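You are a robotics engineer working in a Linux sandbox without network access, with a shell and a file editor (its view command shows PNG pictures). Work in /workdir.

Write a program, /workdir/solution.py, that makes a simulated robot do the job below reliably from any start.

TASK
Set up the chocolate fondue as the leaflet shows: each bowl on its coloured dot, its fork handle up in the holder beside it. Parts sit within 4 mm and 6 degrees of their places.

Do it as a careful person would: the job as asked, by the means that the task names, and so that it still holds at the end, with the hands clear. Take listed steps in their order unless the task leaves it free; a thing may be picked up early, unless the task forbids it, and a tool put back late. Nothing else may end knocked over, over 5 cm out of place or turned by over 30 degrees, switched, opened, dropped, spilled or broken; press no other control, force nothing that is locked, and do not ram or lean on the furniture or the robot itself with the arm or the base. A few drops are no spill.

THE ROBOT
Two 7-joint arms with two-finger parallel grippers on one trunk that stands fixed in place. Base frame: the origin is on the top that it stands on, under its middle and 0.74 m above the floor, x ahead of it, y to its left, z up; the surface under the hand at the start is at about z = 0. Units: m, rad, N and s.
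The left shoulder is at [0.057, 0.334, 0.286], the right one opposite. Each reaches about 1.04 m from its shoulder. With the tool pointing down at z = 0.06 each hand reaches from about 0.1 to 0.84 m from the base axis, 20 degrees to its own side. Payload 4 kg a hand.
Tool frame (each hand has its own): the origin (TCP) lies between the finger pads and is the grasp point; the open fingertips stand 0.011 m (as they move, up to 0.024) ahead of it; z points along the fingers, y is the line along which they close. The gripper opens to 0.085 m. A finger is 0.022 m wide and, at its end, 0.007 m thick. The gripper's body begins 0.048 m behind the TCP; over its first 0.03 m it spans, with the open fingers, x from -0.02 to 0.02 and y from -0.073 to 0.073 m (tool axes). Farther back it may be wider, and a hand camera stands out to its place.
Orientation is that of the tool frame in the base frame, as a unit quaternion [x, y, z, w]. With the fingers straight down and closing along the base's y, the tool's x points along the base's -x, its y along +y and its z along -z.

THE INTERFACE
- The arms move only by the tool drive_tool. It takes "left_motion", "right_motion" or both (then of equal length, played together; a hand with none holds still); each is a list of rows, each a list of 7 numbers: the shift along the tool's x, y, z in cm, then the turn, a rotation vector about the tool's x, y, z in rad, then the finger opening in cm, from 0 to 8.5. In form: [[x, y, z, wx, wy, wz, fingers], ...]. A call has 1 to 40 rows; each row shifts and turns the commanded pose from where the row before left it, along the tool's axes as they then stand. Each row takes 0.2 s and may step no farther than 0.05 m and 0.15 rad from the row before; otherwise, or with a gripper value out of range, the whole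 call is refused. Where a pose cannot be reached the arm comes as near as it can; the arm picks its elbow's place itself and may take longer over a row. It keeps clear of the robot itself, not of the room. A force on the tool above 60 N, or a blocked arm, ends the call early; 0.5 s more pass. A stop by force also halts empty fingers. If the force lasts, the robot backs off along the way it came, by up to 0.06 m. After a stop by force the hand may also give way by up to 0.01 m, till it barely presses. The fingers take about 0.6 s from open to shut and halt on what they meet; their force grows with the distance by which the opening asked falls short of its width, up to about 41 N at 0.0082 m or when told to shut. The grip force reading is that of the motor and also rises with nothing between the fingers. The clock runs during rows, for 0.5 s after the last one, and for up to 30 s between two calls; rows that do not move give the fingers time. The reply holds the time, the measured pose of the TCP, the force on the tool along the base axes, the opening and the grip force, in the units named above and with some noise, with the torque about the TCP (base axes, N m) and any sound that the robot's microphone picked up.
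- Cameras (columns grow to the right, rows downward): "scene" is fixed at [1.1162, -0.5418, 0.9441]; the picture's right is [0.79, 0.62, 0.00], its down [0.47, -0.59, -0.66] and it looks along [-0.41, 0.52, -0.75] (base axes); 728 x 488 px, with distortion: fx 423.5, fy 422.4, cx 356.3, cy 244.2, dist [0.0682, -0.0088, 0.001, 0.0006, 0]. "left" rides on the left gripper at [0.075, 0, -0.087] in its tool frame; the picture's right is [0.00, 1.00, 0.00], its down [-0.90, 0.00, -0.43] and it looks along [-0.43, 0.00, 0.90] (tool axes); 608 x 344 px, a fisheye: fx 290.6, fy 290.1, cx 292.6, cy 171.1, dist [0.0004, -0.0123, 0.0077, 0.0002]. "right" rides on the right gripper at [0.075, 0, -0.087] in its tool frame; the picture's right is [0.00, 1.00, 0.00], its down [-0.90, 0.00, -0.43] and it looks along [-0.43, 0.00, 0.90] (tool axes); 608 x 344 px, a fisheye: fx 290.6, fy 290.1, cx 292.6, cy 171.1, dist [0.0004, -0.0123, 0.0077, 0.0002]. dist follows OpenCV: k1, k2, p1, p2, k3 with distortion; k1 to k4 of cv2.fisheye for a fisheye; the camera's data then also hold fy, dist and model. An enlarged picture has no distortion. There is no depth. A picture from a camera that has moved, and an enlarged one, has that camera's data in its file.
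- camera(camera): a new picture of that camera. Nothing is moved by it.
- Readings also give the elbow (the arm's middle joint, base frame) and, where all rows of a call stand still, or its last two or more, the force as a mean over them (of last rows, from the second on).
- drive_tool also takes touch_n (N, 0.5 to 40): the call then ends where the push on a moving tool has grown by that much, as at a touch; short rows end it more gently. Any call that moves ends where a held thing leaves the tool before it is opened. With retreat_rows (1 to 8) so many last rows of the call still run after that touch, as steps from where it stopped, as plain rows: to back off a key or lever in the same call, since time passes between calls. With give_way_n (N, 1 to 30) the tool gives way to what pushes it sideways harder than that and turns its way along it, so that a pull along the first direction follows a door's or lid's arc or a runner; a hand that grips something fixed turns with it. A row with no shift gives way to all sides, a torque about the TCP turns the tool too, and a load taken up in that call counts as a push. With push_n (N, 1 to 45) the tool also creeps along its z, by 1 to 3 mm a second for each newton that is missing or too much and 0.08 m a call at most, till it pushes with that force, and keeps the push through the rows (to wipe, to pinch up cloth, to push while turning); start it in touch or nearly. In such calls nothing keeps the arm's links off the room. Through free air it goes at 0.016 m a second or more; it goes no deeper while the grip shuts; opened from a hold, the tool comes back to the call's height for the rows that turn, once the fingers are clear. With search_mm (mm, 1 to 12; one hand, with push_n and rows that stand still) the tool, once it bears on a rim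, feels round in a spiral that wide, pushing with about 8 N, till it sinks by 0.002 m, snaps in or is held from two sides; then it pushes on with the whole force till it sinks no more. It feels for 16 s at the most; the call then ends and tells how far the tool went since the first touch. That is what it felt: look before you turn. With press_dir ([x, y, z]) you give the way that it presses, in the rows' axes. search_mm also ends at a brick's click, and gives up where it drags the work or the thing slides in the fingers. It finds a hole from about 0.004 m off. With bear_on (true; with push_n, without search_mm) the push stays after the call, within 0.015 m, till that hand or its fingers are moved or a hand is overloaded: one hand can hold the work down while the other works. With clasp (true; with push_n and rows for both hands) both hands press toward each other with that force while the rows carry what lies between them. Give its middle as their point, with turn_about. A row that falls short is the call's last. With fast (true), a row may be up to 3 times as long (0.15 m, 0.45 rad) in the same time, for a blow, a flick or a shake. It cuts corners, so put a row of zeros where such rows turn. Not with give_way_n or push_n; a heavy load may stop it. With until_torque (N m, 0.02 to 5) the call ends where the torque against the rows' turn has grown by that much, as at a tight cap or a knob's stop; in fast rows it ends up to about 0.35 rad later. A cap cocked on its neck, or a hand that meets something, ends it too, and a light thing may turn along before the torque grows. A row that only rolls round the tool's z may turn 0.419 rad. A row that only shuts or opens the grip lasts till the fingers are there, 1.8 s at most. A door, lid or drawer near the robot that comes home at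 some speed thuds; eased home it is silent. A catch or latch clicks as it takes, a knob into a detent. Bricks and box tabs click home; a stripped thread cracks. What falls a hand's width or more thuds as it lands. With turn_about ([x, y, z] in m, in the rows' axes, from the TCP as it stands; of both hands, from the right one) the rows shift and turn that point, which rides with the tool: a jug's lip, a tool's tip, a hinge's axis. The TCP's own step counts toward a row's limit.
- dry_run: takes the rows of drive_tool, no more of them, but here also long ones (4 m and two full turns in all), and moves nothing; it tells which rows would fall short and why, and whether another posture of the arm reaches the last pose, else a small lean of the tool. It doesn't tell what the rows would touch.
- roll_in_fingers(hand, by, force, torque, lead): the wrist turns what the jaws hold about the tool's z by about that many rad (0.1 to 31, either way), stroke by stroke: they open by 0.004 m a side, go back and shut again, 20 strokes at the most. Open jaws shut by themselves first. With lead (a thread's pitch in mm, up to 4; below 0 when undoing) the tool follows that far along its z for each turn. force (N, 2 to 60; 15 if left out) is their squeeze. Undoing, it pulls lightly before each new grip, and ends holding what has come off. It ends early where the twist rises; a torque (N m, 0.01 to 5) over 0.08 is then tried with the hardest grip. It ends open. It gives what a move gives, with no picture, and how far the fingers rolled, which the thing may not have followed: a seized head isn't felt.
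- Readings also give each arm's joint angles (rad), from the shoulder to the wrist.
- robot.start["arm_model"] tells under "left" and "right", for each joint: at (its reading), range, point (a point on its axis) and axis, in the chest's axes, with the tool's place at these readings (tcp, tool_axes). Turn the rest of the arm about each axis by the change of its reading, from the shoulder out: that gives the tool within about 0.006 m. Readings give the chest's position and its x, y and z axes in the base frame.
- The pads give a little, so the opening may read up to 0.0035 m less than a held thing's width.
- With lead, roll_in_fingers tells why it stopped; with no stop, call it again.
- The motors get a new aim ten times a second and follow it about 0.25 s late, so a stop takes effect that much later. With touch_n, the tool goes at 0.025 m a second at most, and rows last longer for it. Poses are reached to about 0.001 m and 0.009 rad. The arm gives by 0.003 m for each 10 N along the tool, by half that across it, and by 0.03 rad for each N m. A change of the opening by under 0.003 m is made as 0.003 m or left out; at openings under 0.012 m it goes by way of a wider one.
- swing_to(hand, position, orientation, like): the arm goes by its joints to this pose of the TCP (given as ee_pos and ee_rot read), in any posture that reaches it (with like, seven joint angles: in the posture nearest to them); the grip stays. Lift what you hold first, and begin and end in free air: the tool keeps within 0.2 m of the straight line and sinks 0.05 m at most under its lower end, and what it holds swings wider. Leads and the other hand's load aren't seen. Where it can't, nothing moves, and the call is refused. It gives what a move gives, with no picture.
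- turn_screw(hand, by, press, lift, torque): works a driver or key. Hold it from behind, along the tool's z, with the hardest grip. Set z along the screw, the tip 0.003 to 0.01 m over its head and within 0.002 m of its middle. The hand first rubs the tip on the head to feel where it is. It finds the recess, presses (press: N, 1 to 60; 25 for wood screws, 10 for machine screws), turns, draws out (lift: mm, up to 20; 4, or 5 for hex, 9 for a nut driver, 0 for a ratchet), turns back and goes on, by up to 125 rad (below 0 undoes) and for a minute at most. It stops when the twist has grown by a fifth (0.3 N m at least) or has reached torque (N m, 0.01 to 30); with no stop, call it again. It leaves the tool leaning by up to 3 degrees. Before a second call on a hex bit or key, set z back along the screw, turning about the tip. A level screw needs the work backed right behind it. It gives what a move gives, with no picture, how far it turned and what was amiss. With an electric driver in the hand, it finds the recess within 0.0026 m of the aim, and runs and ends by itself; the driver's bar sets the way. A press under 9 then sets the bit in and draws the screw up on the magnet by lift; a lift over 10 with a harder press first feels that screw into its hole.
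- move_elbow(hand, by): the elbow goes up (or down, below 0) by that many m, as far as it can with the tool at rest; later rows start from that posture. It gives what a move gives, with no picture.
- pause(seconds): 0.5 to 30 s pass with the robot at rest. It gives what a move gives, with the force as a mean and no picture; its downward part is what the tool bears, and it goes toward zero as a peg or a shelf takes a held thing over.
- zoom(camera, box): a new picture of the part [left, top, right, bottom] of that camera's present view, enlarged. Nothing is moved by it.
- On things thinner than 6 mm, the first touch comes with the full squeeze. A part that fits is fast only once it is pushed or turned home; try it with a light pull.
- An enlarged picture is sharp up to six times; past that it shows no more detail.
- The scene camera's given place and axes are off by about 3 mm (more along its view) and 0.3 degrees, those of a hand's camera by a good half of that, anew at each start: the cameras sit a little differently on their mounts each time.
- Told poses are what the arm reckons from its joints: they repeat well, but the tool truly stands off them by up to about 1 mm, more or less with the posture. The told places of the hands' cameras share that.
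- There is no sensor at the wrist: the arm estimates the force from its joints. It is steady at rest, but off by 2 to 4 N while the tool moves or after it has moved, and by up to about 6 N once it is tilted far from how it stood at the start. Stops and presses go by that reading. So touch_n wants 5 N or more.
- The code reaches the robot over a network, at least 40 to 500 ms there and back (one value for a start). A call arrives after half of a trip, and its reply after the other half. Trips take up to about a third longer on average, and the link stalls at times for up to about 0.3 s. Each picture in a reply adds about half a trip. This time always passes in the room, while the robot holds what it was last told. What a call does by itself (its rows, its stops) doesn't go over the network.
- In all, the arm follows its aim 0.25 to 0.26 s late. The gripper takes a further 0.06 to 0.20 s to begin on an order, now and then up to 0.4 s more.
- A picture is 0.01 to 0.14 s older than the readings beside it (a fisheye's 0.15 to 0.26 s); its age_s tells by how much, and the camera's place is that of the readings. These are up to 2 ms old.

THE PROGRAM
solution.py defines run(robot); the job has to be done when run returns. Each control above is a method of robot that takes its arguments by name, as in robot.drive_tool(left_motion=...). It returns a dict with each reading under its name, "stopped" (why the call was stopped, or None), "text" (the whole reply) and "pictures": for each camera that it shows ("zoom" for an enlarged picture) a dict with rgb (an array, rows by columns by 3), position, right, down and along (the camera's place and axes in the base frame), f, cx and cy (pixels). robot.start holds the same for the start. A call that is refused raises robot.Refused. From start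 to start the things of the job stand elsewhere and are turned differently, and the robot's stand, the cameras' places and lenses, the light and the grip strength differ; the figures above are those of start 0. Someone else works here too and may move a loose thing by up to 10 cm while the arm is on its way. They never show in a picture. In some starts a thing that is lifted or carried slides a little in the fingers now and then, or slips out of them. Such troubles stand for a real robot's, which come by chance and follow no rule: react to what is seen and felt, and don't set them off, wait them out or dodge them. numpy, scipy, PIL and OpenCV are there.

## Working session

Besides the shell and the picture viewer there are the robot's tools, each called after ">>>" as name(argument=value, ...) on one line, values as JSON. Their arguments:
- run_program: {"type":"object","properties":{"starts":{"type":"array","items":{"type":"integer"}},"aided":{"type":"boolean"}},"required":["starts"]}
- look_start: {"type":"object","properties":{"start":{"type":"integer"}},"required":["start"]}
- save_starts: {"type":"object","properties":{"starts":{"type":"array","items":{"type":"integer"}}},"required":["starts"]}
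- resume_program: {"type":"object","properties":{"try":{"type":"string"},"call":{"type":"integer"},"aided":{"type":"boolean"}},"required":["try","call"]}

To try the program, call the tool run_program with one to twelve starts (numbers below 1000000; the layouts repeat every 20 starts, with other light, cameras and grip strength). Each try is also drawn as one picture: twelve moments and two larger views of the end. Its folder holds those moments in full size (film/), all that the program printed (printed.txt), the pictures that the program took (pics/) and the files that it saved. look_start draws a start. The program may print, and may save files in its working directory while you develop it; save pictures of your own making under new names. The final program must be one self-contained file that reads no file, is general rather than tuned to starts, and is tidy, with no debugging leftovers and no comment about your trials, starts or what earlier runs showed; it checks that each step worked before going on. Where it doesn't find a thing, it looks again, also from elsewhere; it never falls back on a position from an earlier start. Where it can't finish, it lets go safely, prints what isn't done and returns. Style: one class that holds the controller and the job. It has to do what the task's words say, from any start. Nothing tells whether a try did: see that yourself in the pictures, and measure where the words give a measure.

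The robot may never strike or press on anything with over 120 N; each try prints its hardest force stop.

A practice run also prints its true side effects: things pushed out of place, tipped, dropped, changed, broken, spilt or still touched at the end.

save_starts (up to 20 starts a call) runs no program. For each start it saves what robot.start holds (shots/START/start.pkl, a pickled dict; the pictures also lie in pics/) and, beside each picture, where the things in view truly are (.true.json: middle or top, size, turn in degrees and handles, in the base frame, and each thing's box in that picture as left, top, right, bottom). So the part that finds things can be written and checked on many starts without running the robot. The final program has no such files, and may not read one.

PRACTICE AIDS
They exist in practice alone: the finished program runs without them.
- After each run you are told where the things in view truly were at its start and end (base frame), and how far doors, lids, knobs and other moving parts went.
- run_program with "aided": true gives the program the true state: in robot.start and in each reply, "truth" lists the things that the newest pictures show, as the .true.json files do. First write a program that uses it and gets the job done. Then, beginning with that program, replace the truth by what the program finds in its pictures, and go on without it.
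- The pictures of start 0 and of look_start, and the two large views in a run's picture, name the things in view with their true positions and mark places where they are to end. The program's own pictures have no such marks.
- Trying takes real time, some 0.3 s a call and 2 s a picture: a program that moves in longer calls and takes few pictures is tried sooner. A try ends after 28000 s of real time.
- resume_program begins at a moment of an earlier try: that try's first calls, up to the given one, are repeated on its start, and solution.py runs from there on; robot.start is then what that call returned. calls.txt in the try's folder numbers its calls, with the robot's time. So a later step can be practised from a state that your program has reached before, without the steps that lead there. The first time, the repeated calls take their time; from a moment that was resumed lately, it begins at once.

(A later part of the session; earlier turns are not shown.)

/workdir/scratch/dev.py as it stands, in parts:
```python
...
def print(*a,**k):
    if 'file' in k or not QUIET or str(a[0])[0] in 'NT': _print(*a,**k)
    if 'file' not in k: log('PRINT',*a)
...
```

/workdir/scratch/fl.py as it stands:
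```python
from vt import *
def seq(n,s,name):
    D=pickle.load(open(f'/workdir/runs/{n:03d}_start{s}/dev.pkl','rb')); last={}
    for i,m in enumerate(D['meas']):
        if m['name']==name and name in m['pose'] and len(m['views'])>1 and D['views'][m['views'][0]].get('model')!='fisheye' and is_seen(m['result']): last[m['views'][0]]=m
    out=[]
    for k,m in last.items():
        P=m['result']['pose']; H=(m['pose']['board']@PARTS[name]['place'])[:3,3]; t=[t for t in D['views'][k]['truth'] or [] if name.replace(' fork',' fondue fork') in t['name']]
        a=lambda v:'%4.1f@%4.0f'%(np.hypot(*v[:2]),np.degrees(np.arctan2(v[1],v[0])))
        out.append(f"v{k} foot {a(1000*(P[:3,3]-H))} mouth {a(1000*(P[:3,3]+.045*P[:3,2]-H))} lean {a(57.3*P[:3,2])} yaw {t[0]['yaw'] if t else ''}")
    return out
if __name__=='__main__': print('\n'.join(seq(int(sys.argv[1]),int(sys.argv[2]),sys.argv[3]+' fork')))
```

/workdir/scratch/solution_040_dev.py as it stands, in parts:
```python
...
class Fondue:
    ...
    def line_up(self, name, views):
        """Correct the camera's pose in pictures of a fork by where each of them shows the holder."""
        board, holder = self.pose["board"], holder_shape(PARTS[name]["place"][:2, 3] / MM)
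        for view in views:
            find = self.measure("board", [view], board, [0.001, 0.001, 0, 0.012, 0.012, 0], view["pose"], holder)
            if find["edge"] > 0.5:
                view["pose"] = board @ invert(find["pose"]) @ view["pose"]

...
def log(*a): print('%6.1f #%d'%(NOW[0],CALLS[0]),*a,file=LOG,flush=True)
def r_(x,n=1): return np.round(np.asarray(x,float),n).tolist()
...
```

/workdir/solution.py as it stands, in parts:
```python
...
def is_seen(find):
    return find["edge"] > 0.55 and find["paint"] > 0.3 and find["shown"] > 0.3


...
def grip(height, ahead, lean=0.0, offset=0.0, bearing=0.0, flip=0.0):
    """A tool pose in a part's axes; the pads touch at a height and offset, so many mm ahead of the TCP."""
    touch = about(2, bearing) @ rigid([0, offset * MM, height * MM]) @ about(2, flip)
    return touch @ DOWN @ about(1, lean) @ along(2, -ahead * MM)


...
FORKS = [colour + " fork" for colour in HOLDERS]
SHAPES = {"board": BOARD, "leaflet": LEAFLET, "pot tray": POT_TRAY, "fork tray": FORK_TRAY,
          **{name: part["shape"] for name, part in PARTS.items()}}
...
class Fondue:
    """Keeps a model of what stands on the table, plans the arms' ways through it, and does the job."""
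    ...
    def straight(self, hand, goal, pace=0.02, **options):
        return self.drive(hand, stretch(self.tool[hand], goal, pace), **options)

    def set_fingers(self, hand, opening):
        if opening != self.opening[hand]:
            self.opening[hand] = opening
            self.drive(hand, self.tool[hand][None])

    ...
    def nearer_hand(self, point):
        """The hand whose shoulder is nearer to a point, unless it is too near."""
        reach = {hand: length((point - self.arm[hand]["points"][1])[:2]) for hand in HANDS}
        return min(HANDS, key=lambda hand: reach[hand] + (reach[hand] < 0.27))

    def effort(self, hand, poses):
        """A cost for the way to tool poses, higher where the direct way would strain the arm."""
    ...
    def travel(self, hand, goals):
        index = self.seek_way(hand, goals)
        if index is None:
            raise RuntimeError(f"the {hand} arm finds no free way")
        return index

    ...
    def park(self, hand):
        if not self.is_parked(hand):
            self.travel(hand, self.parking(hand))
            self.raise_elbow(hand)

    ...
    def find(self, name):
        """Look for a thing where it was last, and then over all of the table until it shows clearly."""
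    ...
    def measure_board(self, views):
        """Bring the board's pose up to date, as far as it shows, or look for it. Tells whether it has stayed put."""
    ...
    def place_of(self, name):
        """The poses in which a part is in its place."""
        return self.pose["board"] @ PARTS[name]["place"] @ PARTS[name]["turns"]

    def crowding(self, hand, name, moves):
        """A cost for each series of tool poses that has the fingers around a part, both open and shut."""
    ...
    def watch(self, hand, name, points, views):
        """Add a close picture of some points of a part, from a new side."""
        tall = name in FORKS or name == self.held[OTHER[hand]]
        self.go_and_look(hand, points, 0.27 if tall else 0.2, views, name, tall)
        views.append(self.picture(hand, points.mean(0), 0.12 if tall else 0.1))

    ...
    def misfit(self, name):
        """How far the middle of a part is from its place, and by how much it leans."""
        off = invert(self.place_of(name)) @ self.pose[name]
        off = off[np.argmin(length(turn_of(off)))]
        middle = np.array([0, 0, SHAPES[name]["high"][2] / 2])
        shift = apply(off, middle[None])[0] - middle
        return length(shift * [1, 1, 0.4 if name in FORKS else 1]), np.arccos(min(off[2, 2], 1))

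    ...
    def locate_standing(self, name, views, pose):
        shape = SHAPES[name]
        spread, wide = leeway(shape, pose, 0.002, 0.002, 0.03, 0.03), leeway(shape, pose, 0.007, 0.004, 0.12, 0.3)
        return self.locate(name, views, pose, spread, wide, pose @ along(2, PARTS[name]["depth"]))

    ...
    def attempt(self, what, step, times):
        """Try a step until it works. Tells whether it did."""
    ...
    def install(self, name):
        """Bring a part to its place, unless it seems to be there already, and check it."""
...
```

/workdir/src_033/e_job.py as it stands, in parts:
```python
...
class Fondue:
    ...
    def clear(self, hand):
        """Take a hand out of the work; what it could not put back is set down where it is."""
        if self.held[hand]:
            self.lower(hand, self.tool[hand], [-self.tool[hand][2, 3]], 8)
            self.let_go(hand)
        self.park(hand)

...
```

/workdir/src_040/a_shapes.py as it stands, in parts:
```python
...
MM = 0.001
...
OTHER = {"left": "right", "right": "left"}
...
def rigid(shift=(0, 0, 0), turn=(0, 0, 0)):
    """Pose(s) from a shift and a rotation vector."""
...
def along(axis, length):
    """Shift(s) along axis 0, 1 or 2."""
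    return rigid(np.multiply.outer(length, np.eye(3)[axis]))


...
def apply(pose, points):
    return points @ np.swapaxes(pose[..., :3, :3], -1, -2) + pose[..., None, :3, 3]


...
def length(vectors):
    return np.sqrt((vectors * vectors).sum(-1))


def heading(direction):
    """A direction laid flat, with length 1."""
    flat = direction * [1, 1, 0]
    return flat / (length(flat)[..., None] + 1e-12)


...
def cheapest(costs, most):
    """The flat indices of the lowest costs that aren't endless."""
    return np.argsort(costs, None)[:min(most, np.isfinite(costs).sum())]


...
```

```bash
cd /workdir; cat build.py; ls scratch | tr '\n' ' '
```

```text
Run 026 (19,6,18 aided): 3/3 fine, forks truly 1.6-3.4 mm (my measure ~0.5 mm higher). Tries may run in parallel (3 in 15 min).
Run 027 unaided: 100,122,144,165 OK; 23 and 28 (layouts 3, 8: whole table turned -45 deg, pot tray close to the robot) FAILED ("no room to grip" tealight/ring, leg 2 missed socket).
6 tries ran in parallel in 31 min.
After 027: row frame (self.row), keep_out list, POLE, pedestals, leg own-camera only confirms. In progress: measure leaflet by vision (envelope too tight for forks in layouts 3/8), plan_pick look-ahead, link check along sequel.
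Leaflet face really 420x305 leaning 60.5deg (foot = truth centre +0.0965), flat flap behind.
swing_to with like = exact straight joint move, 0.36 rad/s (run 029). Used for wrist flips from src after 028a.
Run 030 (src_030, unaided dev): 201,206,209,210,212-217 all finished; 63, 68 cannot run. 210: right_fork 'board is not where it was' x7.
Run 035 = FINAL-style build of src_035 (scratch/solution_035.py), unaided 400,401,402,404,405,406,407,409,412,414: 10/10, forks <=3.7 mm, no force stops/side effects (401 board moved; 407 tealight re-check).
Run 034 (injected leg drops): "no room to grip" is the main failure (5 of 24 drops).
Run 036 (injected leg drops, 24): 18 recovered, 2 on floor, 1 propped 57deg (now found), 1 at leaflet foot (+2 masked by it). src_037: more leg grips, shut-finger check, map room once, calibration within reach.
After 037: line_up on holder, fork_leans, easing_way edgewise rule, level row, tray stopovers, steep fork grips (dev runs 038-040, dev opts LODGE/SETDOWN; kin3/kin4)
import sys
src=''.join(open(f'/workdir/src/{n}.py').read() for n in ['a_shapes','b_vision','c_body','d_parts','e_job'])
if len(sys.argv)>1: src+='\n\n'+open('/workdir/scratch/dev.py').read()+'\n'+'\n'.join(sys.argv[2:])+'\n'
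open('/workdir/solution.py','w').write(src)
P.pkl a.png b.png ba.py base.py c.png camfix_r0.npy cases.pkl cases.py cov.pkl cov.py cov2.py cs.py dev.py ed.py fk.py fl.py fm.py forkexp.py forkstat.py fuzz.py fx.sh held.py hf.pkl hf.py hg.pkl hg.py hg2.py hg3.py hi.pkl hi.py hj.py k1.txt k3.txt k4.txt kin.py kin2.out kin2.py kin3.py kin4.py lg.sh lv.sh m2.py m515.json meas.py mk.py nr.pkl nr.py reg.py rep.py rp.py scenes0.png scenes1.png scenes2.png score.py sd.py solution_035.py solution_037.py solution_040_dev.py src_008 src_011 sub.py t.py t1.py t2.py t2b.py t3.py t4.py t5.py t6.py t7.py t8.py t9.py vt.py why.py 
```

```bash
cd /workdir/scratch && cat dev.py; cat > t2.py <<'E'
from fl import *
import re,os
for d in sorted(glob.glob('/workdir/runs/0[34]*_start*')):
    if not os.path.exists(d+'/dev.pkl'): continue
    n,s=map(int,re.findall(r'(\d+)_start(\d+)',d)[0])
    if n<31 or n==40: continue
    for c in ('red','green','blue','yellow'):
        try: q=seq(n,s,c+' fork')
        except Exception as e: print(d,e); break
        q=[re.sub(r'.*lean +(\S+)@ *(\S+) yaw ?(.*)',r'\1@\2',x) for x in q]
        if len(q)>1: print(n,s,c[0],' '.join(q))
        elif q: print(q[0].split('@')[0],end=' ',file=sys.stderr)
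E
python3 t2.py
```

```text
import pickle, time, traceback, copy
STOP_AFTER=None; ONLY=None; DROPS=[]; RND=[None]
LOG=open('log.txt','w'); VIEWS=[]; MEAS=[]; TRUTH={}; NOW=[0]; CALLS=[0]; T0=time.time()
def log(*a): print('%6.1f #%d'%(NOW[0],CALLS[0]),*a,file=LOG,flush=True)
def r_(x,n=1): return np.round(np.asarray(x,float),n).tolist()
class Spy:
    def __init__(s,r): s.r=r; s.start=r.start; s.Refused=r.Refused
    def __getattr__(s,k):
        def f(**kw):
            CALLS[0]+=1
            try: rep=getattr(s.r,k)(**kw)
            except s.r.Refused as e: log('REFUSED',k,str(e)[:200]); CALLS[0]-=0; raise
            NOW[0]=rep.get('time_s',NOW[0])
            if rep.get('truth'): TRUTH['last']=rep['truth']
            if rep.get('stopped'): log('   stopped:',rep['stopped'][:110])
            for l in rep['text'].split('\n'):
                if any(w in l for w in ('sound','heard','thud','short','microphone')): log('   TEXT',l[:200])
            s.last=rep; return rep
        return f
def truth_err(name,pose):
    key={'board':'fondue board','tealight':'tealight','ring':'pot ring','pot':'fondue pot'}.get(name) or ('black leg' if 'leg' in name else name.replace(' bowl',' dip bowl').replace(' fork',' fondue fork'))
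    sh=SHAPES[name]; c=apply(pose,((sh['low']+sh['high'])/2)[None])[0]
    ts=[t for t in TRUTH.get('last',[]) if key in t['name']]
    if not ts: return ''
    t=min(ts,key=lambda t:length(np.array(t['centre'])-c)); return 'err%s tilt %s'%(r_((c-t['centre'])*1000),t['tilt'])
def wrapm(name,after=None,before=None):
    f=getattr(Fondue,name)
    def g(self,*a,**k):
        if before: before(self,*a,**k)
        t=time.process_time(); r=f(self,*a,**k)
        if after: after(self,r,time.process_time()-t,*a,**k)
        return r
    setattr(Fondue,name,g)
def _pic(self,v,dt,hand,*a,**k):
    v['id']=len(VIEWS); d={k:x for k,x in v.items() if k not in('maps','free')}; d.update(width=self.width[hand],mount=self.mount[hand],tool=dict(self.tool),truth=TRUTH.get('last'),call=CALLS[0]); VIEWS.append(d)
wrapm('picture',_pic)
def _meas(self,r,dt,name,views,guess,spread,pivot=None,piece=None):
    if piece:
        c=(piece['low']+piece['high'])[None]/2; return log('  holder',views[0]['id'],'e%.2f s%.2f'%(r['edge'],r['shown']),r_(1000*(apply(r['pose'],c)-apply(guess,c))[0]))
    d=invert(guess)@r['pose']; MEAS.append(dict(name=name,views=[v['id'] for v in views],guess=guess,spread=spread,pivot=pivot,result=r,pose=dict(self.pose)))
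    log('  m%d'%(len(MEAS)-1),name,[v['id'] for v in views],'e%.2f p%.2f s%.2f'%(r['edge'],r['paint'],r['shown']),'d',r_((r['pose'][:3,3]-guess[:3,3])*1000),r_(np.degrees(turn_of(r['pose']@invert(guess)))),truth_err(name,r['pose']))
wrapm('measure',_meas)
wrapm('spot',lambda self,r,dt,name,*a,**k: log(' spot',name,r,'%.1fs'%dt,r and r_(self.pose[name][:3,3]*1000)))
wrapm('calibrate',lambda self,r,dt,h: log('calib',h,r_((invert(self.told_mount[h])@self.mount[h])[:3,3]*1000,2),r_(np.degrees(turn_of(invert(self.told_mount[h])@self.mount[h])),2),r_(self.pose['board'][:3,3]*1000),r_(np.degrees(turn_of(self.pose['board'])),2)))
def _drive(self,r,dt,h,path,**k):
    e=path[-1]@invert(self.tool[h]); log('   drive',h[0],len(path),k or '',r_(self.tool[h][:3,3]*1000,0),'err',r_((self.tool[h][:3,3]-path[-1][:3,3])*1000),'%.3f'%length(turn_of(e)),'w%.1f'%(self.width[h]*1000),'F',self.robot.last[h+'_contact_force'],r_(self.angles[h]) if len(path)>14 and not k else '')
wrapm('drive',_drive)
wrapm('swing_through',lambda self,r,dt,h,st: log('   swing',h[0],len(st),r_(self.tool[h][:3,3]*1000,0),r_(self.angles[h]),'off %.2f'%abs(self.angles[h]-st[-1]).max()))
wrapm('raise_elbow',lambda self,r,dt,h: log('   elbow',h,r_(self.angles[h],2)))
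wrapm('plan_pick',lambda self,r,dt,h,n,room,most: log(' plan',h,n,room,most,'%.1fs'%dt,r and r[:2]))
for _n in ('install','find','put','check','take','set_down','stand_fork','right_fork','review','step_aside'): wrapm(_n,None,(lambda _n: lambda self,*a: log(_n.upper(),*[x for x in a if isinstance(x,str)]))(_n))
wrapm('is_placed',lambda self,r,dt,n: self.misfit(n)[0]<.02 and log(' placed',n,r,'%.1fmm %.1fdeg'%(self.misfit(n)[0]*1000,np.degrees(self.misfit(n)[1])),true_fit(n,self)))
def true_fit(name,job):
    key={'tealight':'tealight','ring':'pot ring','pot':'fondue pot'}.get(name) or ('black leg' if 'leg' in name else name.replace(' bowl',' dip bowl').replace(' fork',' fondue fork'))
    c=apply(job.place_of(name)[0],np.array([[0,0,SHAPES[name]['high'][2]/2]]))[0]
    ts=[t for t in TRUTH.get('last',[]) if key in t['name']]
    if not ts: return ''
    t=min(ts,key=lambda t:length(np.array(t['centre'])-c)); return 'TRUE %.1fmm %sdeg'%(1000*length(t['centre']-c),t['tilt'])
_go=Fondue.go
def _drop_go(self,hand,way):
    name=self.held[hand]
    if name not in DROPS: return _go(self,hand,way)
    DROPS.remove(name)
    if RND[0] is None: RND[0]=np.random.default_rng(int(self.robot.start['pictures']['scene']['rgb'].sum()))
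    rnd=RND[0]; w=np.array([len(s)*(4 if is_swing(s) else 1) for s in way],float); k=rnd.choice(len(way),p=w/w.sum()); st=way[k]; i=rnd.integers(len(st))+1
    if LATE and name not in FORKS: k=len(way)-1; st=way[k]; i=rnd.integers(int(len(st)*.55),len(st))+1
    _go(self,hand,way[:k]); wide=min(self.width[hand]+.012,.085)
    if is_swing(st): self.swing_through(hand,st[:i]); rows=[[0,0,0,0,0,0,100*wide]]
    else:
        path=st[:i]; steps=invert(np.concatenate([self.tool[hand][None],path[:-1]]))@path
        rows=np.c_[100*steps[:,:3,3],turn_of(steps),np.full(len(path),100*self.opening[hand])]; rows[-2:,6]=100*wide
        if LATE and 'leg' in name and len(rows)>4: a=rnd.uniform(0,6.3); rows[-5:-3,3:6]=[.09*np.cos(a),.09*np.sin(a),0]
        rows=rows.tolist()
    self.note(self.robot.drive_tool(**{hand+'_motion':rows+[[0,0,0,0,0,0,100*wide]]*2})); self.opening[hand]=wide
    self.pose[name],self.held[hand]=self.held_pose(hand),None; self.missed.add(name)
    self.robot.pause(seconds=2); rep=self.robot.camera(camera='scene')
    key={'tealight':'tealight','ring':'pot ring','pot':'fondue pot'}.get(name) or ('black leg' if 'leg' in name else name.replace(' bowl',' dip bowl').replace(' fork',' fondue fork'))
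    log('DROP',name,'from',r_(middle_of(SHAPES[name],self.pose[name])*1000,0),'to',[(r_(np.array(t['centre'])*1000,0),t['tilt']) for t in rep.get('truth',[]) if key in t['name']])
    raise RuntimeError(f"the {name} was dropped")
Fondue.go=_drop_go
QUIET=False; LATE=False; LODGE=[]; SETDOWN=[]
_stand=Fondue.stand_fork; _put=Fondue.put
def _lodge(self,hand,name,goal):
    if name not in LODGE: return _stand(self,hand,name,goal)
    LODGE.remove(name); foot=(goal@self.grasp[name])[:3,3]; self.straight(hand,along(2,.034)@goal,.004); m=foot+[0,0,.040]
    self.straight(hand,rigid(m,-.4*np.cross(heading(goal[:3,2]),[0,0,1]))@rigid(-m)@self.tool[hand],.004); log('LODGE',name); self.let_go(hand)
def _sd(self,hand,name):
    if name not in SETDOWN: return _put(self,hand,name)
    SETDOWN.remove(name); t=self.carry(hand,name); self.measure_held(hand,name,self.place_of(name)[t][:3,3]+[0,0,PARTS[name]['depth']],0); raise RuntimeError('test set-down')
Fondue.stand_fork=_lodge; Fondue.put=_sd
_print=print
def print(*a,**k):
    if 'file' in k or not QUIET or str(a[0])[0] in 'NT': _print(*a,**k)
    if 'file' not in k: log('PRINT',*a)
def run(robot):
    job=Fondue(Spy(robot))
    try:
        if STOP_AFTER=='ready': job.get_ready()
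        else:
            if ONLY:
                for n in list(PARTS):
                    if not any(o in n for o in ONLY): PARTS[n]['needs']=['never']
            job.work()
    except Exception: print(traceback.format_exc()[-900:])
    finally:
        for v in VIEWS: v['rgb']=cv2.imencode('.png',v['rgb'])[1]
        pickle.dump(dict(views=VIEWS,meas=MEAS,pose=job.pose),open('dev.pkl','wb')); log('real',time.time()-T0,'cpu',time.process_time())
31 23 r 7.7@44 0.7@-141
31 23 y 2.2@-142 8.0@46 1.6@-135
31 28 b 2.7@-126 1.1@67
31 302 g 1.9@-16 1.7@-69
31 302 b 6.8@77 1.5@-99 1.1@86
31 302 y 0.8@-112 0.7@40
31 307 r 7.6@-131 7.4@-131 7.3@-129 0.7@49
31 311 r 4.2@173 0.7@54
31 318 r 2.5@-112 0.6@74
31 318 b 7.0@-64 0.8@116
31 318 y 7.8@90 1.3@-98
31 319 g 0.8@-94 1.1@56 1.0@-92
31 319 b 7.7@81 1.2@-88
31 319 y 1.0@-99 0.7@67
31 48 r 1.0@-135 1.1@172
31 48 y 1.4@-128 7.7@-135 0.8@48
32 0 r 2.4@-100 1.4@76 1.9@-90 7.8@-86 1.7@84 0.8@-91
32 0 g 7.7@-176 0.8@2
32 0 b 0.6@-96 1.9@83 0.8@-99
32 0 y 7.0@129 0.7@-60
32 14 r 5.2@158 4.9@177 4.0@1 5.6@160 5.3@171 5.0@-0 3.1@-179 4.0@1 3.9@180 4.5@-0 4.6@-178 5.8@-13 7.0@-69 6.9@-71 1.1@105
32 14 g 7.6@46 1.1@-138
32 14 b 7.9@143 0.8@-43
32 19 b 1.3@-117 1.3@64 1.1@-101
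32 4 g 1.3@-99 8.1@-95 0.9@69
38 1 g 7.9@91 1.1@-93
38 1 y 7.8@43 7.8@46 7.8@45 1.2@-133
38 12 r 7.1@-127 1.4@60
38 12 g 7.7@94 1.0@-78
38 12 b 4.1@-177 0.2@-20
38 12 y 7.9@45 7.9@44 7.9@44 0.8@-142
38 17 g 7.3@96 7.9@88 0.9@-115
38 17 y 7.6@48 1.0@-123
38 19 g 7.6@-100 0.3@87
38 19 b 0.8@-108 1.1@71
38 19 y 7.0@96 0.8@-62
38 4 g 7.9@86 0.9@-70
38 4 b 2.0@-166 1.4@75 0.6@-91
38 4 y 7.6@82 0.6@-109
38 515 g 7.9@87 1.0@-78
38 515 b 1.0@-75 1.2@-82 0.7@103
38 515 y 7.8@90 1.5@-98 0.3@83 0.6@94
39 12 r 22.0@-97 6.2@109 0.9@-66
39 12 g 10.5@-89 7.0@-62 1.2@123
39 12 y 8.2@-90 0.8@83
39 14 r 18.3@-97 1.0@-80
39 14 g 20.0@-95 4.5@30 7.3@-83 0.6@96
39 14 y 21.3@-129 1.7@-133 8.0@-136 0.6@42
39 2 r 21.3@-98 4.3@20 1.3@122
39 2 g 21.0@-92 1.6@131 1.9@-53 1.1@126
39 2 y 22.0@-93 1.2@-107
39 23 r 21.8@-129 2.1@92 1.2@-97 0.7@108 8.0@-92 0.8@101
39 23 g 20.1@-131 2.7@13 0.3@68
39 23 b 3.7@-28 1.1@-127
39 23 y 7.9@-91 1.3@90
39 9 r 21.7@-88 1.0@-55 8.0@-43 1.1@133
39 9 g 20.6@-86 1.0@-66
39 9 b 0.8@82 7.1@-102 1.1@83
39 9 y 21.1@-102 5.3@-83 2.7@-7 3.6@173 4.0@-13 4.6@171 4.4@-12 5.0@169 4.7@-16 4.6@167 4.7@-5 5.0@165 4.8@-16 3.5@173 4.0@-10 4.8@165 4.9@-12 4.8@166 4.7@-17 4.4@1640.2 1.3 1.2 0.6 0.9 1.0 0.9 0.9 0.9 1.1 0.2 0.5 0.8 0.8 1.0 1.3 0.9 1.3 1.5 1.3 0.6 0.9 0.9 1.3 0.9 1.4 0.7 0.9 1.4 0.9 1.1 1.1 1.0 1.2 0.9 1.1 0.9 
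```

```bash
cd /workdir && n=$(grep -n "RIGHT_FORK yellow" runs/040_start12/log.txt | sed -n 11p | cut -d: -f1); sed -n "$n,$((n+92))p" runs/040_start12/log.txt | grep -E "board|w29|w30|RIGHT" | cut -c1-130
```

```text
4909.0 #1597 RIGHT_FORK yellow fork
4913.0 #1599   m4189 board [550] e0.26 p0.08 s0.10 d [0.2, -0.1, 0.1] [0.0, 0.0, -0.0] err[1.8, -1.2, -0.3] tilt 0
4916.1 #1600    drive l 1  [414.0, 31.0, 233.0] err [0.2, -0.2, 0.2] 0.001 w29.6 F [-1.7, -1.3, 0.3] 
4919.1 #1601    drive l 11 {'touch_n': 7} [411.0, 44.0, 190.0] err [0.5, 0.1, 0.1] 0.006 w29.6 F [-2.0, -1.4, 2.0] 
4922.1 #1602    drive l 10  [426.0, 61.0, 190.0] err [-0.5, -0.6, 0.4] 0.008 w29.6 F [-2.6, -1.5, 0.1] 
4925.8 #1603    drive l 14  [393.0, 50.0, 189.0] err [0.6, 0.1, -0.2] 0.004 w29.6 F [-0.2, -0.9, -0.4] 
4927.7 #1604    drive l 5  [400.0, 53.0, 189.0] err [-0.6, 0.2, -0.1] 0.004 w29.6 F [-2.5, -1.3, 0.0] 
4930.1 #1605    drive l 7  [404.0, 40.0, 233.0] err [-0.6, -0.7, 0.7] 0.009 w29.6 F [-2.2, -1.1, -1.5] 
4932.9 #1606    drive l 9  [393.0, 7.0, 309.0] err [0.8, -0.2, -0.3] 0.006 w29.6 F [-1.5, -0.9, -0.3] 
4939.0 #1610   m4190 board [551, 552] e0.63 p0.24 s0.37 d [0.1, -0.0, 0.1] [-0.0, -0.0, 0.0] err[1.6, -1.0, -0.3] tilt 0
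4946.5 #1612   m4193 board [551, 552, 553] e0.59 p0.23 s0.37 d [0.1, 0.2, -0.1] [-0.0, -0.0, -0.0] err[1.8, -0.8, -0.3] tilt 0
4946.5 #1612 RIGHT_FORK yellow fork
4951.1 #1614   m4195 board [554] e0.23 p0.06 s0.08 d [-0.2, 0.2, 0.1] [0.0, 0.0, 0.0] err[1.5, -0.6, -0.3] tilt 0
4953.9 #1615    drive l 1  [402.0, 53.0, 233.0] err [0.7, 0.0, 0.0] 0.001 w30.3 F [-0.6, -0.9, 1.6] 
4957.1 #1616    drive l 11 {'touch_n': 7} [397.0, 66.0, 190.0] err [-0.8, 0.8, -0.2] 0.006 w30.3 F [-1.9, -1.2, 0.9] 
4960.2 #1617    drive l 11  [381.0, 45.0, 190.0] err [-0.1, -1.1, 0.2] 0.004 w30.3 F [-1.3, -0.9, 0.5] 
4964.1 #1618    drive l 15  [416.0, 58.0, 190.0] err [0.2, 0.8, 0.3] 0.004 w30.3 F [-2.9, -1.5, 0.0] [0.7, 0.6, -0.1, 1.4, 0.2, 1.
4966.1 #1619    drive l 5  [407.0, 55.0, 190.0] err [0.2, -0.2, 0.3] 0.005 w30.3 F [-0.5, -1.3, 0.5] 
4968.4 #1620    drive l 7  [412.0, 41.0, 233.0] err [-0.1, -0.9, -0.0] 0.000 w30.3 F [-2.3, -0.5, -1.1] 
4971.2 #1621    drive l 9  [392.0, 8.0, 310.0] err [-0.2, 0.3, 0.1] 0.006 w30.3 F [-1.4, -1.3, -1.2] 
4977.3 #1625   m4196 board [555, 556] e0.64 p0.24 s0.36 d [-0.3, -0.2, 0.0] [0.0, -0.0, -0.0] err[1.5, -1.0, -0.3] tilt 0
4984.3 #1627   m4198 board [555, 556, 557] e0.61 p0.19 s0.37 d [0.0, 0.2, 0.1] [0.0, -0.0, 0.0] err[1.5, -0.8, -0.2] tilt 0
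4984.3 #1627 RIGHT_FORK yellow fork
4988.3 #1629   m4200 board [558] e0.26 p0.07 s0.10 d [0.2, 0.1, 0.0] [0.0, -0.0, -0.0] err[1.7, -0.8, -0.1] tilt 0
4991.3 #1630    drive l 1  [415.0, 32.0, 233.0] err [0.4, -0.1, -0.0] 0.001 w30.3 F [-0.8, -1.7, 1.1] 
4994.5 #1631    drive l 11 {'touch_n': 7} [410.0, 46.0, 191.0] err [0.3, 0.6, 0.3] 0.003 w30.3 F [-1.1, -1.6, 0.7] 
4997.4 #1632    drive l 10  [427.0, 61.0, 190.0] err [-0.2, -0.3, -0.2] 0.006 w30.3 F [-3.2, -1.6, -0.9] 
5001.1 #1633    drive l 14  [392.0, 50.0, 190.0] err [-0.0, 0.2, 0.2] 0.006 w30.3 F [-0.2, -1.0, -0.1] 
5003.0 #1634    drive l 5  [401.0, 53.0, 190.0] err [0.0, 0.0, 0.2] 0.003 w30.3 F [-2.5, -2.0, 0.2] 
5005.4 #1635    drive l 7  [404.0, 40.0, 233.0] err [-0.4, -0.5, -0.0] 0.003 w30.3 F [-2.0, -0.5, 0.1] 
5008.3 #1636    drive l 9  [392.0, 8.0, 309.0] err [-0.3, 0.2, -0.2] 0.007 w30.3 F [-0.8, -0.1, -1.0] 
5014.7 #1640   m4201 board [559, 560] e0.63 p0.25 s0.37 d [0.0, -0.3, -0.0] [-0.0, -0.0, 0.0] err[1.5, -1.1, -0.2] tilt 0
5022.3 #1642   m4204 board [559, 560, 561] e0.57 p0.23 s0.36 d [-0.0, 0.2, 0.0] [-0.0, -0.0, -0.1] err[1.5, -1.0, -0.2] tilt 0
5022.3 #1642 RIGHT_FORK yellow fork
5026.9 #1644   m4206 board [562] e0.22 p0.07 s0.08 d [-0.0, 0.1, 0.0] [0.0, -0.0, -0.0] err[1.5, -0.8, -0.1] tilt 0
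5029.8 #1645    drive l 1  [402.0, 53.0, 234.0] err [0.8, 0.0, 0.0] 0.002 w30.3 F [-1.1, -1.6, -0.1] 
5032.8 #1646    drive l 11 {'touch_n': 7} [397.0, 64.0, 191.0] err [0.3, -0.3, 0.5] 0.002 w30.3 F [-1.4, -1.8, 1.6] 
5036.0 #1647    drive l 11  [381.0, 46.0, 189.0] err [0.1, 0.2, -0.3] 0.002 w30.3 F [-1.2, -0.9, 0.0] 
5039.8 #1648    drive l 14  [416.0, 58.0, 190.0] err [0.3, 0.3, 0.0] 0.002 w30.3 F [-3.3, -2.3, -0.7] 
```

```bash
cd /workdir && cmp solution.py scratch/solution_037.py && cat > scratch/exp.py <<'E'
QUIET=True; ONLY=['fork']
def leaning_pose(foot,axis): return rigid(foot,np.cross([0,0,1],axis))
def around_fork(self,name,way,others):
    pose=self.pose[name]; bearing=np.arctan2(way[1],way[0])+np.pi/2
    grips=np.array([grip(160,12,tilt,0,bearing,flip) for tilt in np.arange(-4,5)*0.3 for flip in (0,np.pi)])
    around=leaning_pose(pose[:3,3],pose[:3,2])@grips
    moves=np.concatenate([around[:,None]@along(2,[-0.045,0]),np.array(others)@grips[:,None]],1)
    first=self.nearer_hand(pose[:3,3])
    for hand in (first,OTHER[first]):
        self.park(OTHER[hand])
        order=cheapest(self.crowding(hand,name,moves)+self.effort(hand,moves[:,0]),8)
        if len(order): break
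    c=order[self.travel(hand,moves[order])]
    self.set_fingers(hand,0.03)
    if self.straight(hand,around[c],0.005,touch_n=7): raise RuntimeError('not around')
    return hand,grips[c]
def leave(self,hand,name):
    self.set_fingers(hand,0.03); self.pose[name]=self.place_of(name)[0]
    self.straight(hand,self.tool[hand]@along(2,-0.045),0.01); return hand
def scramble(self,name,yaw,rnd):
    place=self.place_of(name)[0,:3,3]; way=-heading(self.pose[name][:3,2]); twist=rnd.uniform(-.5,.5)
    psi=yaw+twist+np.pi*rnd.integers(2)+(rnd.uniform(-.6,.6) if rnd.random()<.7 else np.pi/2)
    a=rigid(place+[0,0,.001],[0,0,twist]); p=place+[0,0,.015]
    b=rigid(p-[0,0,.001],.046*np.cross([0,0,1],[np.cos(psi),np.sin(psi),0]))@rigid(-p)@a
    a[2,3]+=self.pose[name][2,3]-place[2]; b[2,3]+=self.pose[name][2,3]-place[2]
    hand,g=around_fork(self,name,way,[a,b]); self.set_fingers(hand,.010)
    self.straight(hand,a@g,.004); self.straight(hand,b@g,.003); return leave(self,hand,name)
def technique(self,name,kind):
    pose=self.pose[name]; place=self.place_of(name)[0,:3,3]; way=-heading(pose[:3,2]); lean=length(pose[:2,2])
    target=(19*lean+.9)*MM; start=leaning_pose(pose[:3,3],pose[:3,2]+.012*way)
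    end=rigid(place+target*way); end[2,3]=pose[2,3]
    if kind=='grip': end=leaning_pose(pose[:3,3],.012*way+[0,0,1])
    hand,g=around_fork(self,name,way,[end])
    if kind=='open':
        self.straight(hand,rigid(9*MM*way)@end@g,.003); self.straight(hand,end@g,.003)
    else:
        self.straight(hand,start@g,.003); self.set_fingers(hand,.010 if kind=='grip' else .0137)
        self.straight(hand,end@g,.002)
    return leave(self,hand,name)
def look(self,hand,name):
    views=[]
    for _ in (1,2): self.watch(hand,name,apply(self.pose[name],SHAPES[name]["edges"][::8,:3]),views)
    self.measure_board(views); self.line_up(name,views); find=self.locate_standing(name,views,self.pose[name])
    if not is_seen(find): raise RuntimeError('unseen')
    P=self.pose[name]=find['pose']; H=self.place_of(name)[0,:3,3]
    t=[t for t in TRUTH['last'] if name.replace(' fork',' fondue fork') in t['name']][0]; b=[t for t in TRUTH['last'] if 'fondue board' in t['name']]
    a=lambda v:'%.1f@%.0f'%(np.hypot(*v[:2]),np.degrees(np.arctan2(v[1],v[0])))
    return f"foot {a(1000*(P[:3,3]-H))} lean {a(57.3*P[:3,2])} off {1000*self.misfit(name)[0]:.1f} yaw {t['yaw']:.0f} tilt {t['tilt']} board {r_(np.array(b[0]['centre'][:2])*1000,0) if b else 0}",np.radians(t['yaw'])
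def work(self):
    rnd=np.random.default_rng(int(self.robot.start['pictures']['scene']['rgb'].sum()))
    self.attempt('ready',self.get_ready,3); count=int(rnd.integers(3))
    for name in sorted(FORKS,key=lambda name:self.place_of(name)[0,:3,3]@self.row[:3,:3]@[-0.1,1,0]):
        self.attempt(name,lambda:self.install(name),1)
        if name not in self.pose or name in self.missed or self.misfit(name)[0]>.012: continue
        try:
            hand=self.nearer_hand(self.pose[name][:3,3]); self.park(OTHER[hand]); state,yaw=look(self,hand,name)
            for i in range(TRIALS):
                for _ in range(2):
                    if self.misfit(name)[1]<.04: state,yaw=look(self,scramble(self,name,yaw,rnd),name); log('SCRAMBLED',state)
                if self.misfit(name)[1]<.04: continue
                kind=KINDS[count%len(KINDS)]; count+=1; before=state
                state,yaw=look(self,technique(self,name,kind),name); log('RESULT',name[0],kind,before,'=>',state)
        except Exception: log('TROUBLE',traceback.format_exc()[-300:])
    VIEWS.clear(); MEAS.clear()
Fondue.work=work
KINDS=['open','cage','grip']; TRIALS=6
E
python3 build.py dev "$(cat scratch/exp.py)" && python3 -c "import solution" && grep -n "def rigid" -A12 src/a_shapes.py && grep -n "def heading" -A4 src/*.py && grep -n "def stretch" -A14 src/*.py
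```

```text
23:def rigid(shift=(0, 0, 0), turn=(0, 0, 0)):
24-    """Pose(s) from a shift and a rotation vector."""
25-    shift, turn = np.broadcast_arrays(np.asarray(shift, float), np.asarray(turn, float))
26-    pose = np.zeros(shift.shape[:-1] + (4, 4))
27-    axes = Rotation.from_rotvec(turn.reshape(-1, 3).copy()).as_matrix()
28-    pose[..., :3, :3] = axes.reshape(shift.shape + (3,))
29-    pose[..., :3, 3] = shift
30-    pose[..., 3, 3] = 1
31-    return pose
32-
33-
34-def axes_pose(origin, axes):
35-    """The pose with this origin and these x, y and z axes."""
src/a_shapes.py:75:def heading(direction):
src/a_shapes.py-76-    """A direction laid flat, with length 1."""
src/a_shapes.py-77-    flat = direction * [1, 1, 0]
src/a_shapes.py-78-    return flat / (length(flat)[..., None] + 1e-12)
src/a_shapes.py-79-
src/c_body.py:182:def stretch(a, b, pace, long_way=False):
src/c_body.py-183-    """Tool poses, one a row, straight from a to b; the tool may spin the long way round."""
src/c_body.py-184-    leans = [lean_of(pose[:3, 2]) for pose in (a, b)]
src/c_body.py-185-    first, last = (turn_of(rigid(turn=-lean) @ pose @ DOWN)[2] for lean, pose in zip(leans, (a, b)))
src/c_body.py-186-    spin = wrap(last - first)
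src/c_body.py-187-    spin -= 2 * np.pi * np.sign(spin) * long_way
src/c_body.py-188-    shift = b[:3, 3] - a[:3, 3]
src/c_body.py-189-    shares = eased(max(length(shift) / pace, (abs(spin) + length(leans[1] - leans[0])) / min(0.14, 5 * pace)))[:, None]
src/c_body.py-190-    leaned = rigid(a[:3, 3] + shares * shift, leans[0] + shares * (leans[1] - leans[0]))
src/c_body.py-191-    return leaned @ about(2, first + shares[:, 0] * spin) @ DOWN
src/c_body.py-192-
src/c_body.py-193-
src/c_body.py-194-def swing(arm, angles, posture):
src/c_body.py-195-    """Joint angles in a few steps to a posture. Shoulder and elbow keep the TCP near a straight line meanwhile."""
src/c_body.py-196-    steps = np.linspace(angles, posture, int(abs(posture - angles).max() / 0.6) + 2)
```

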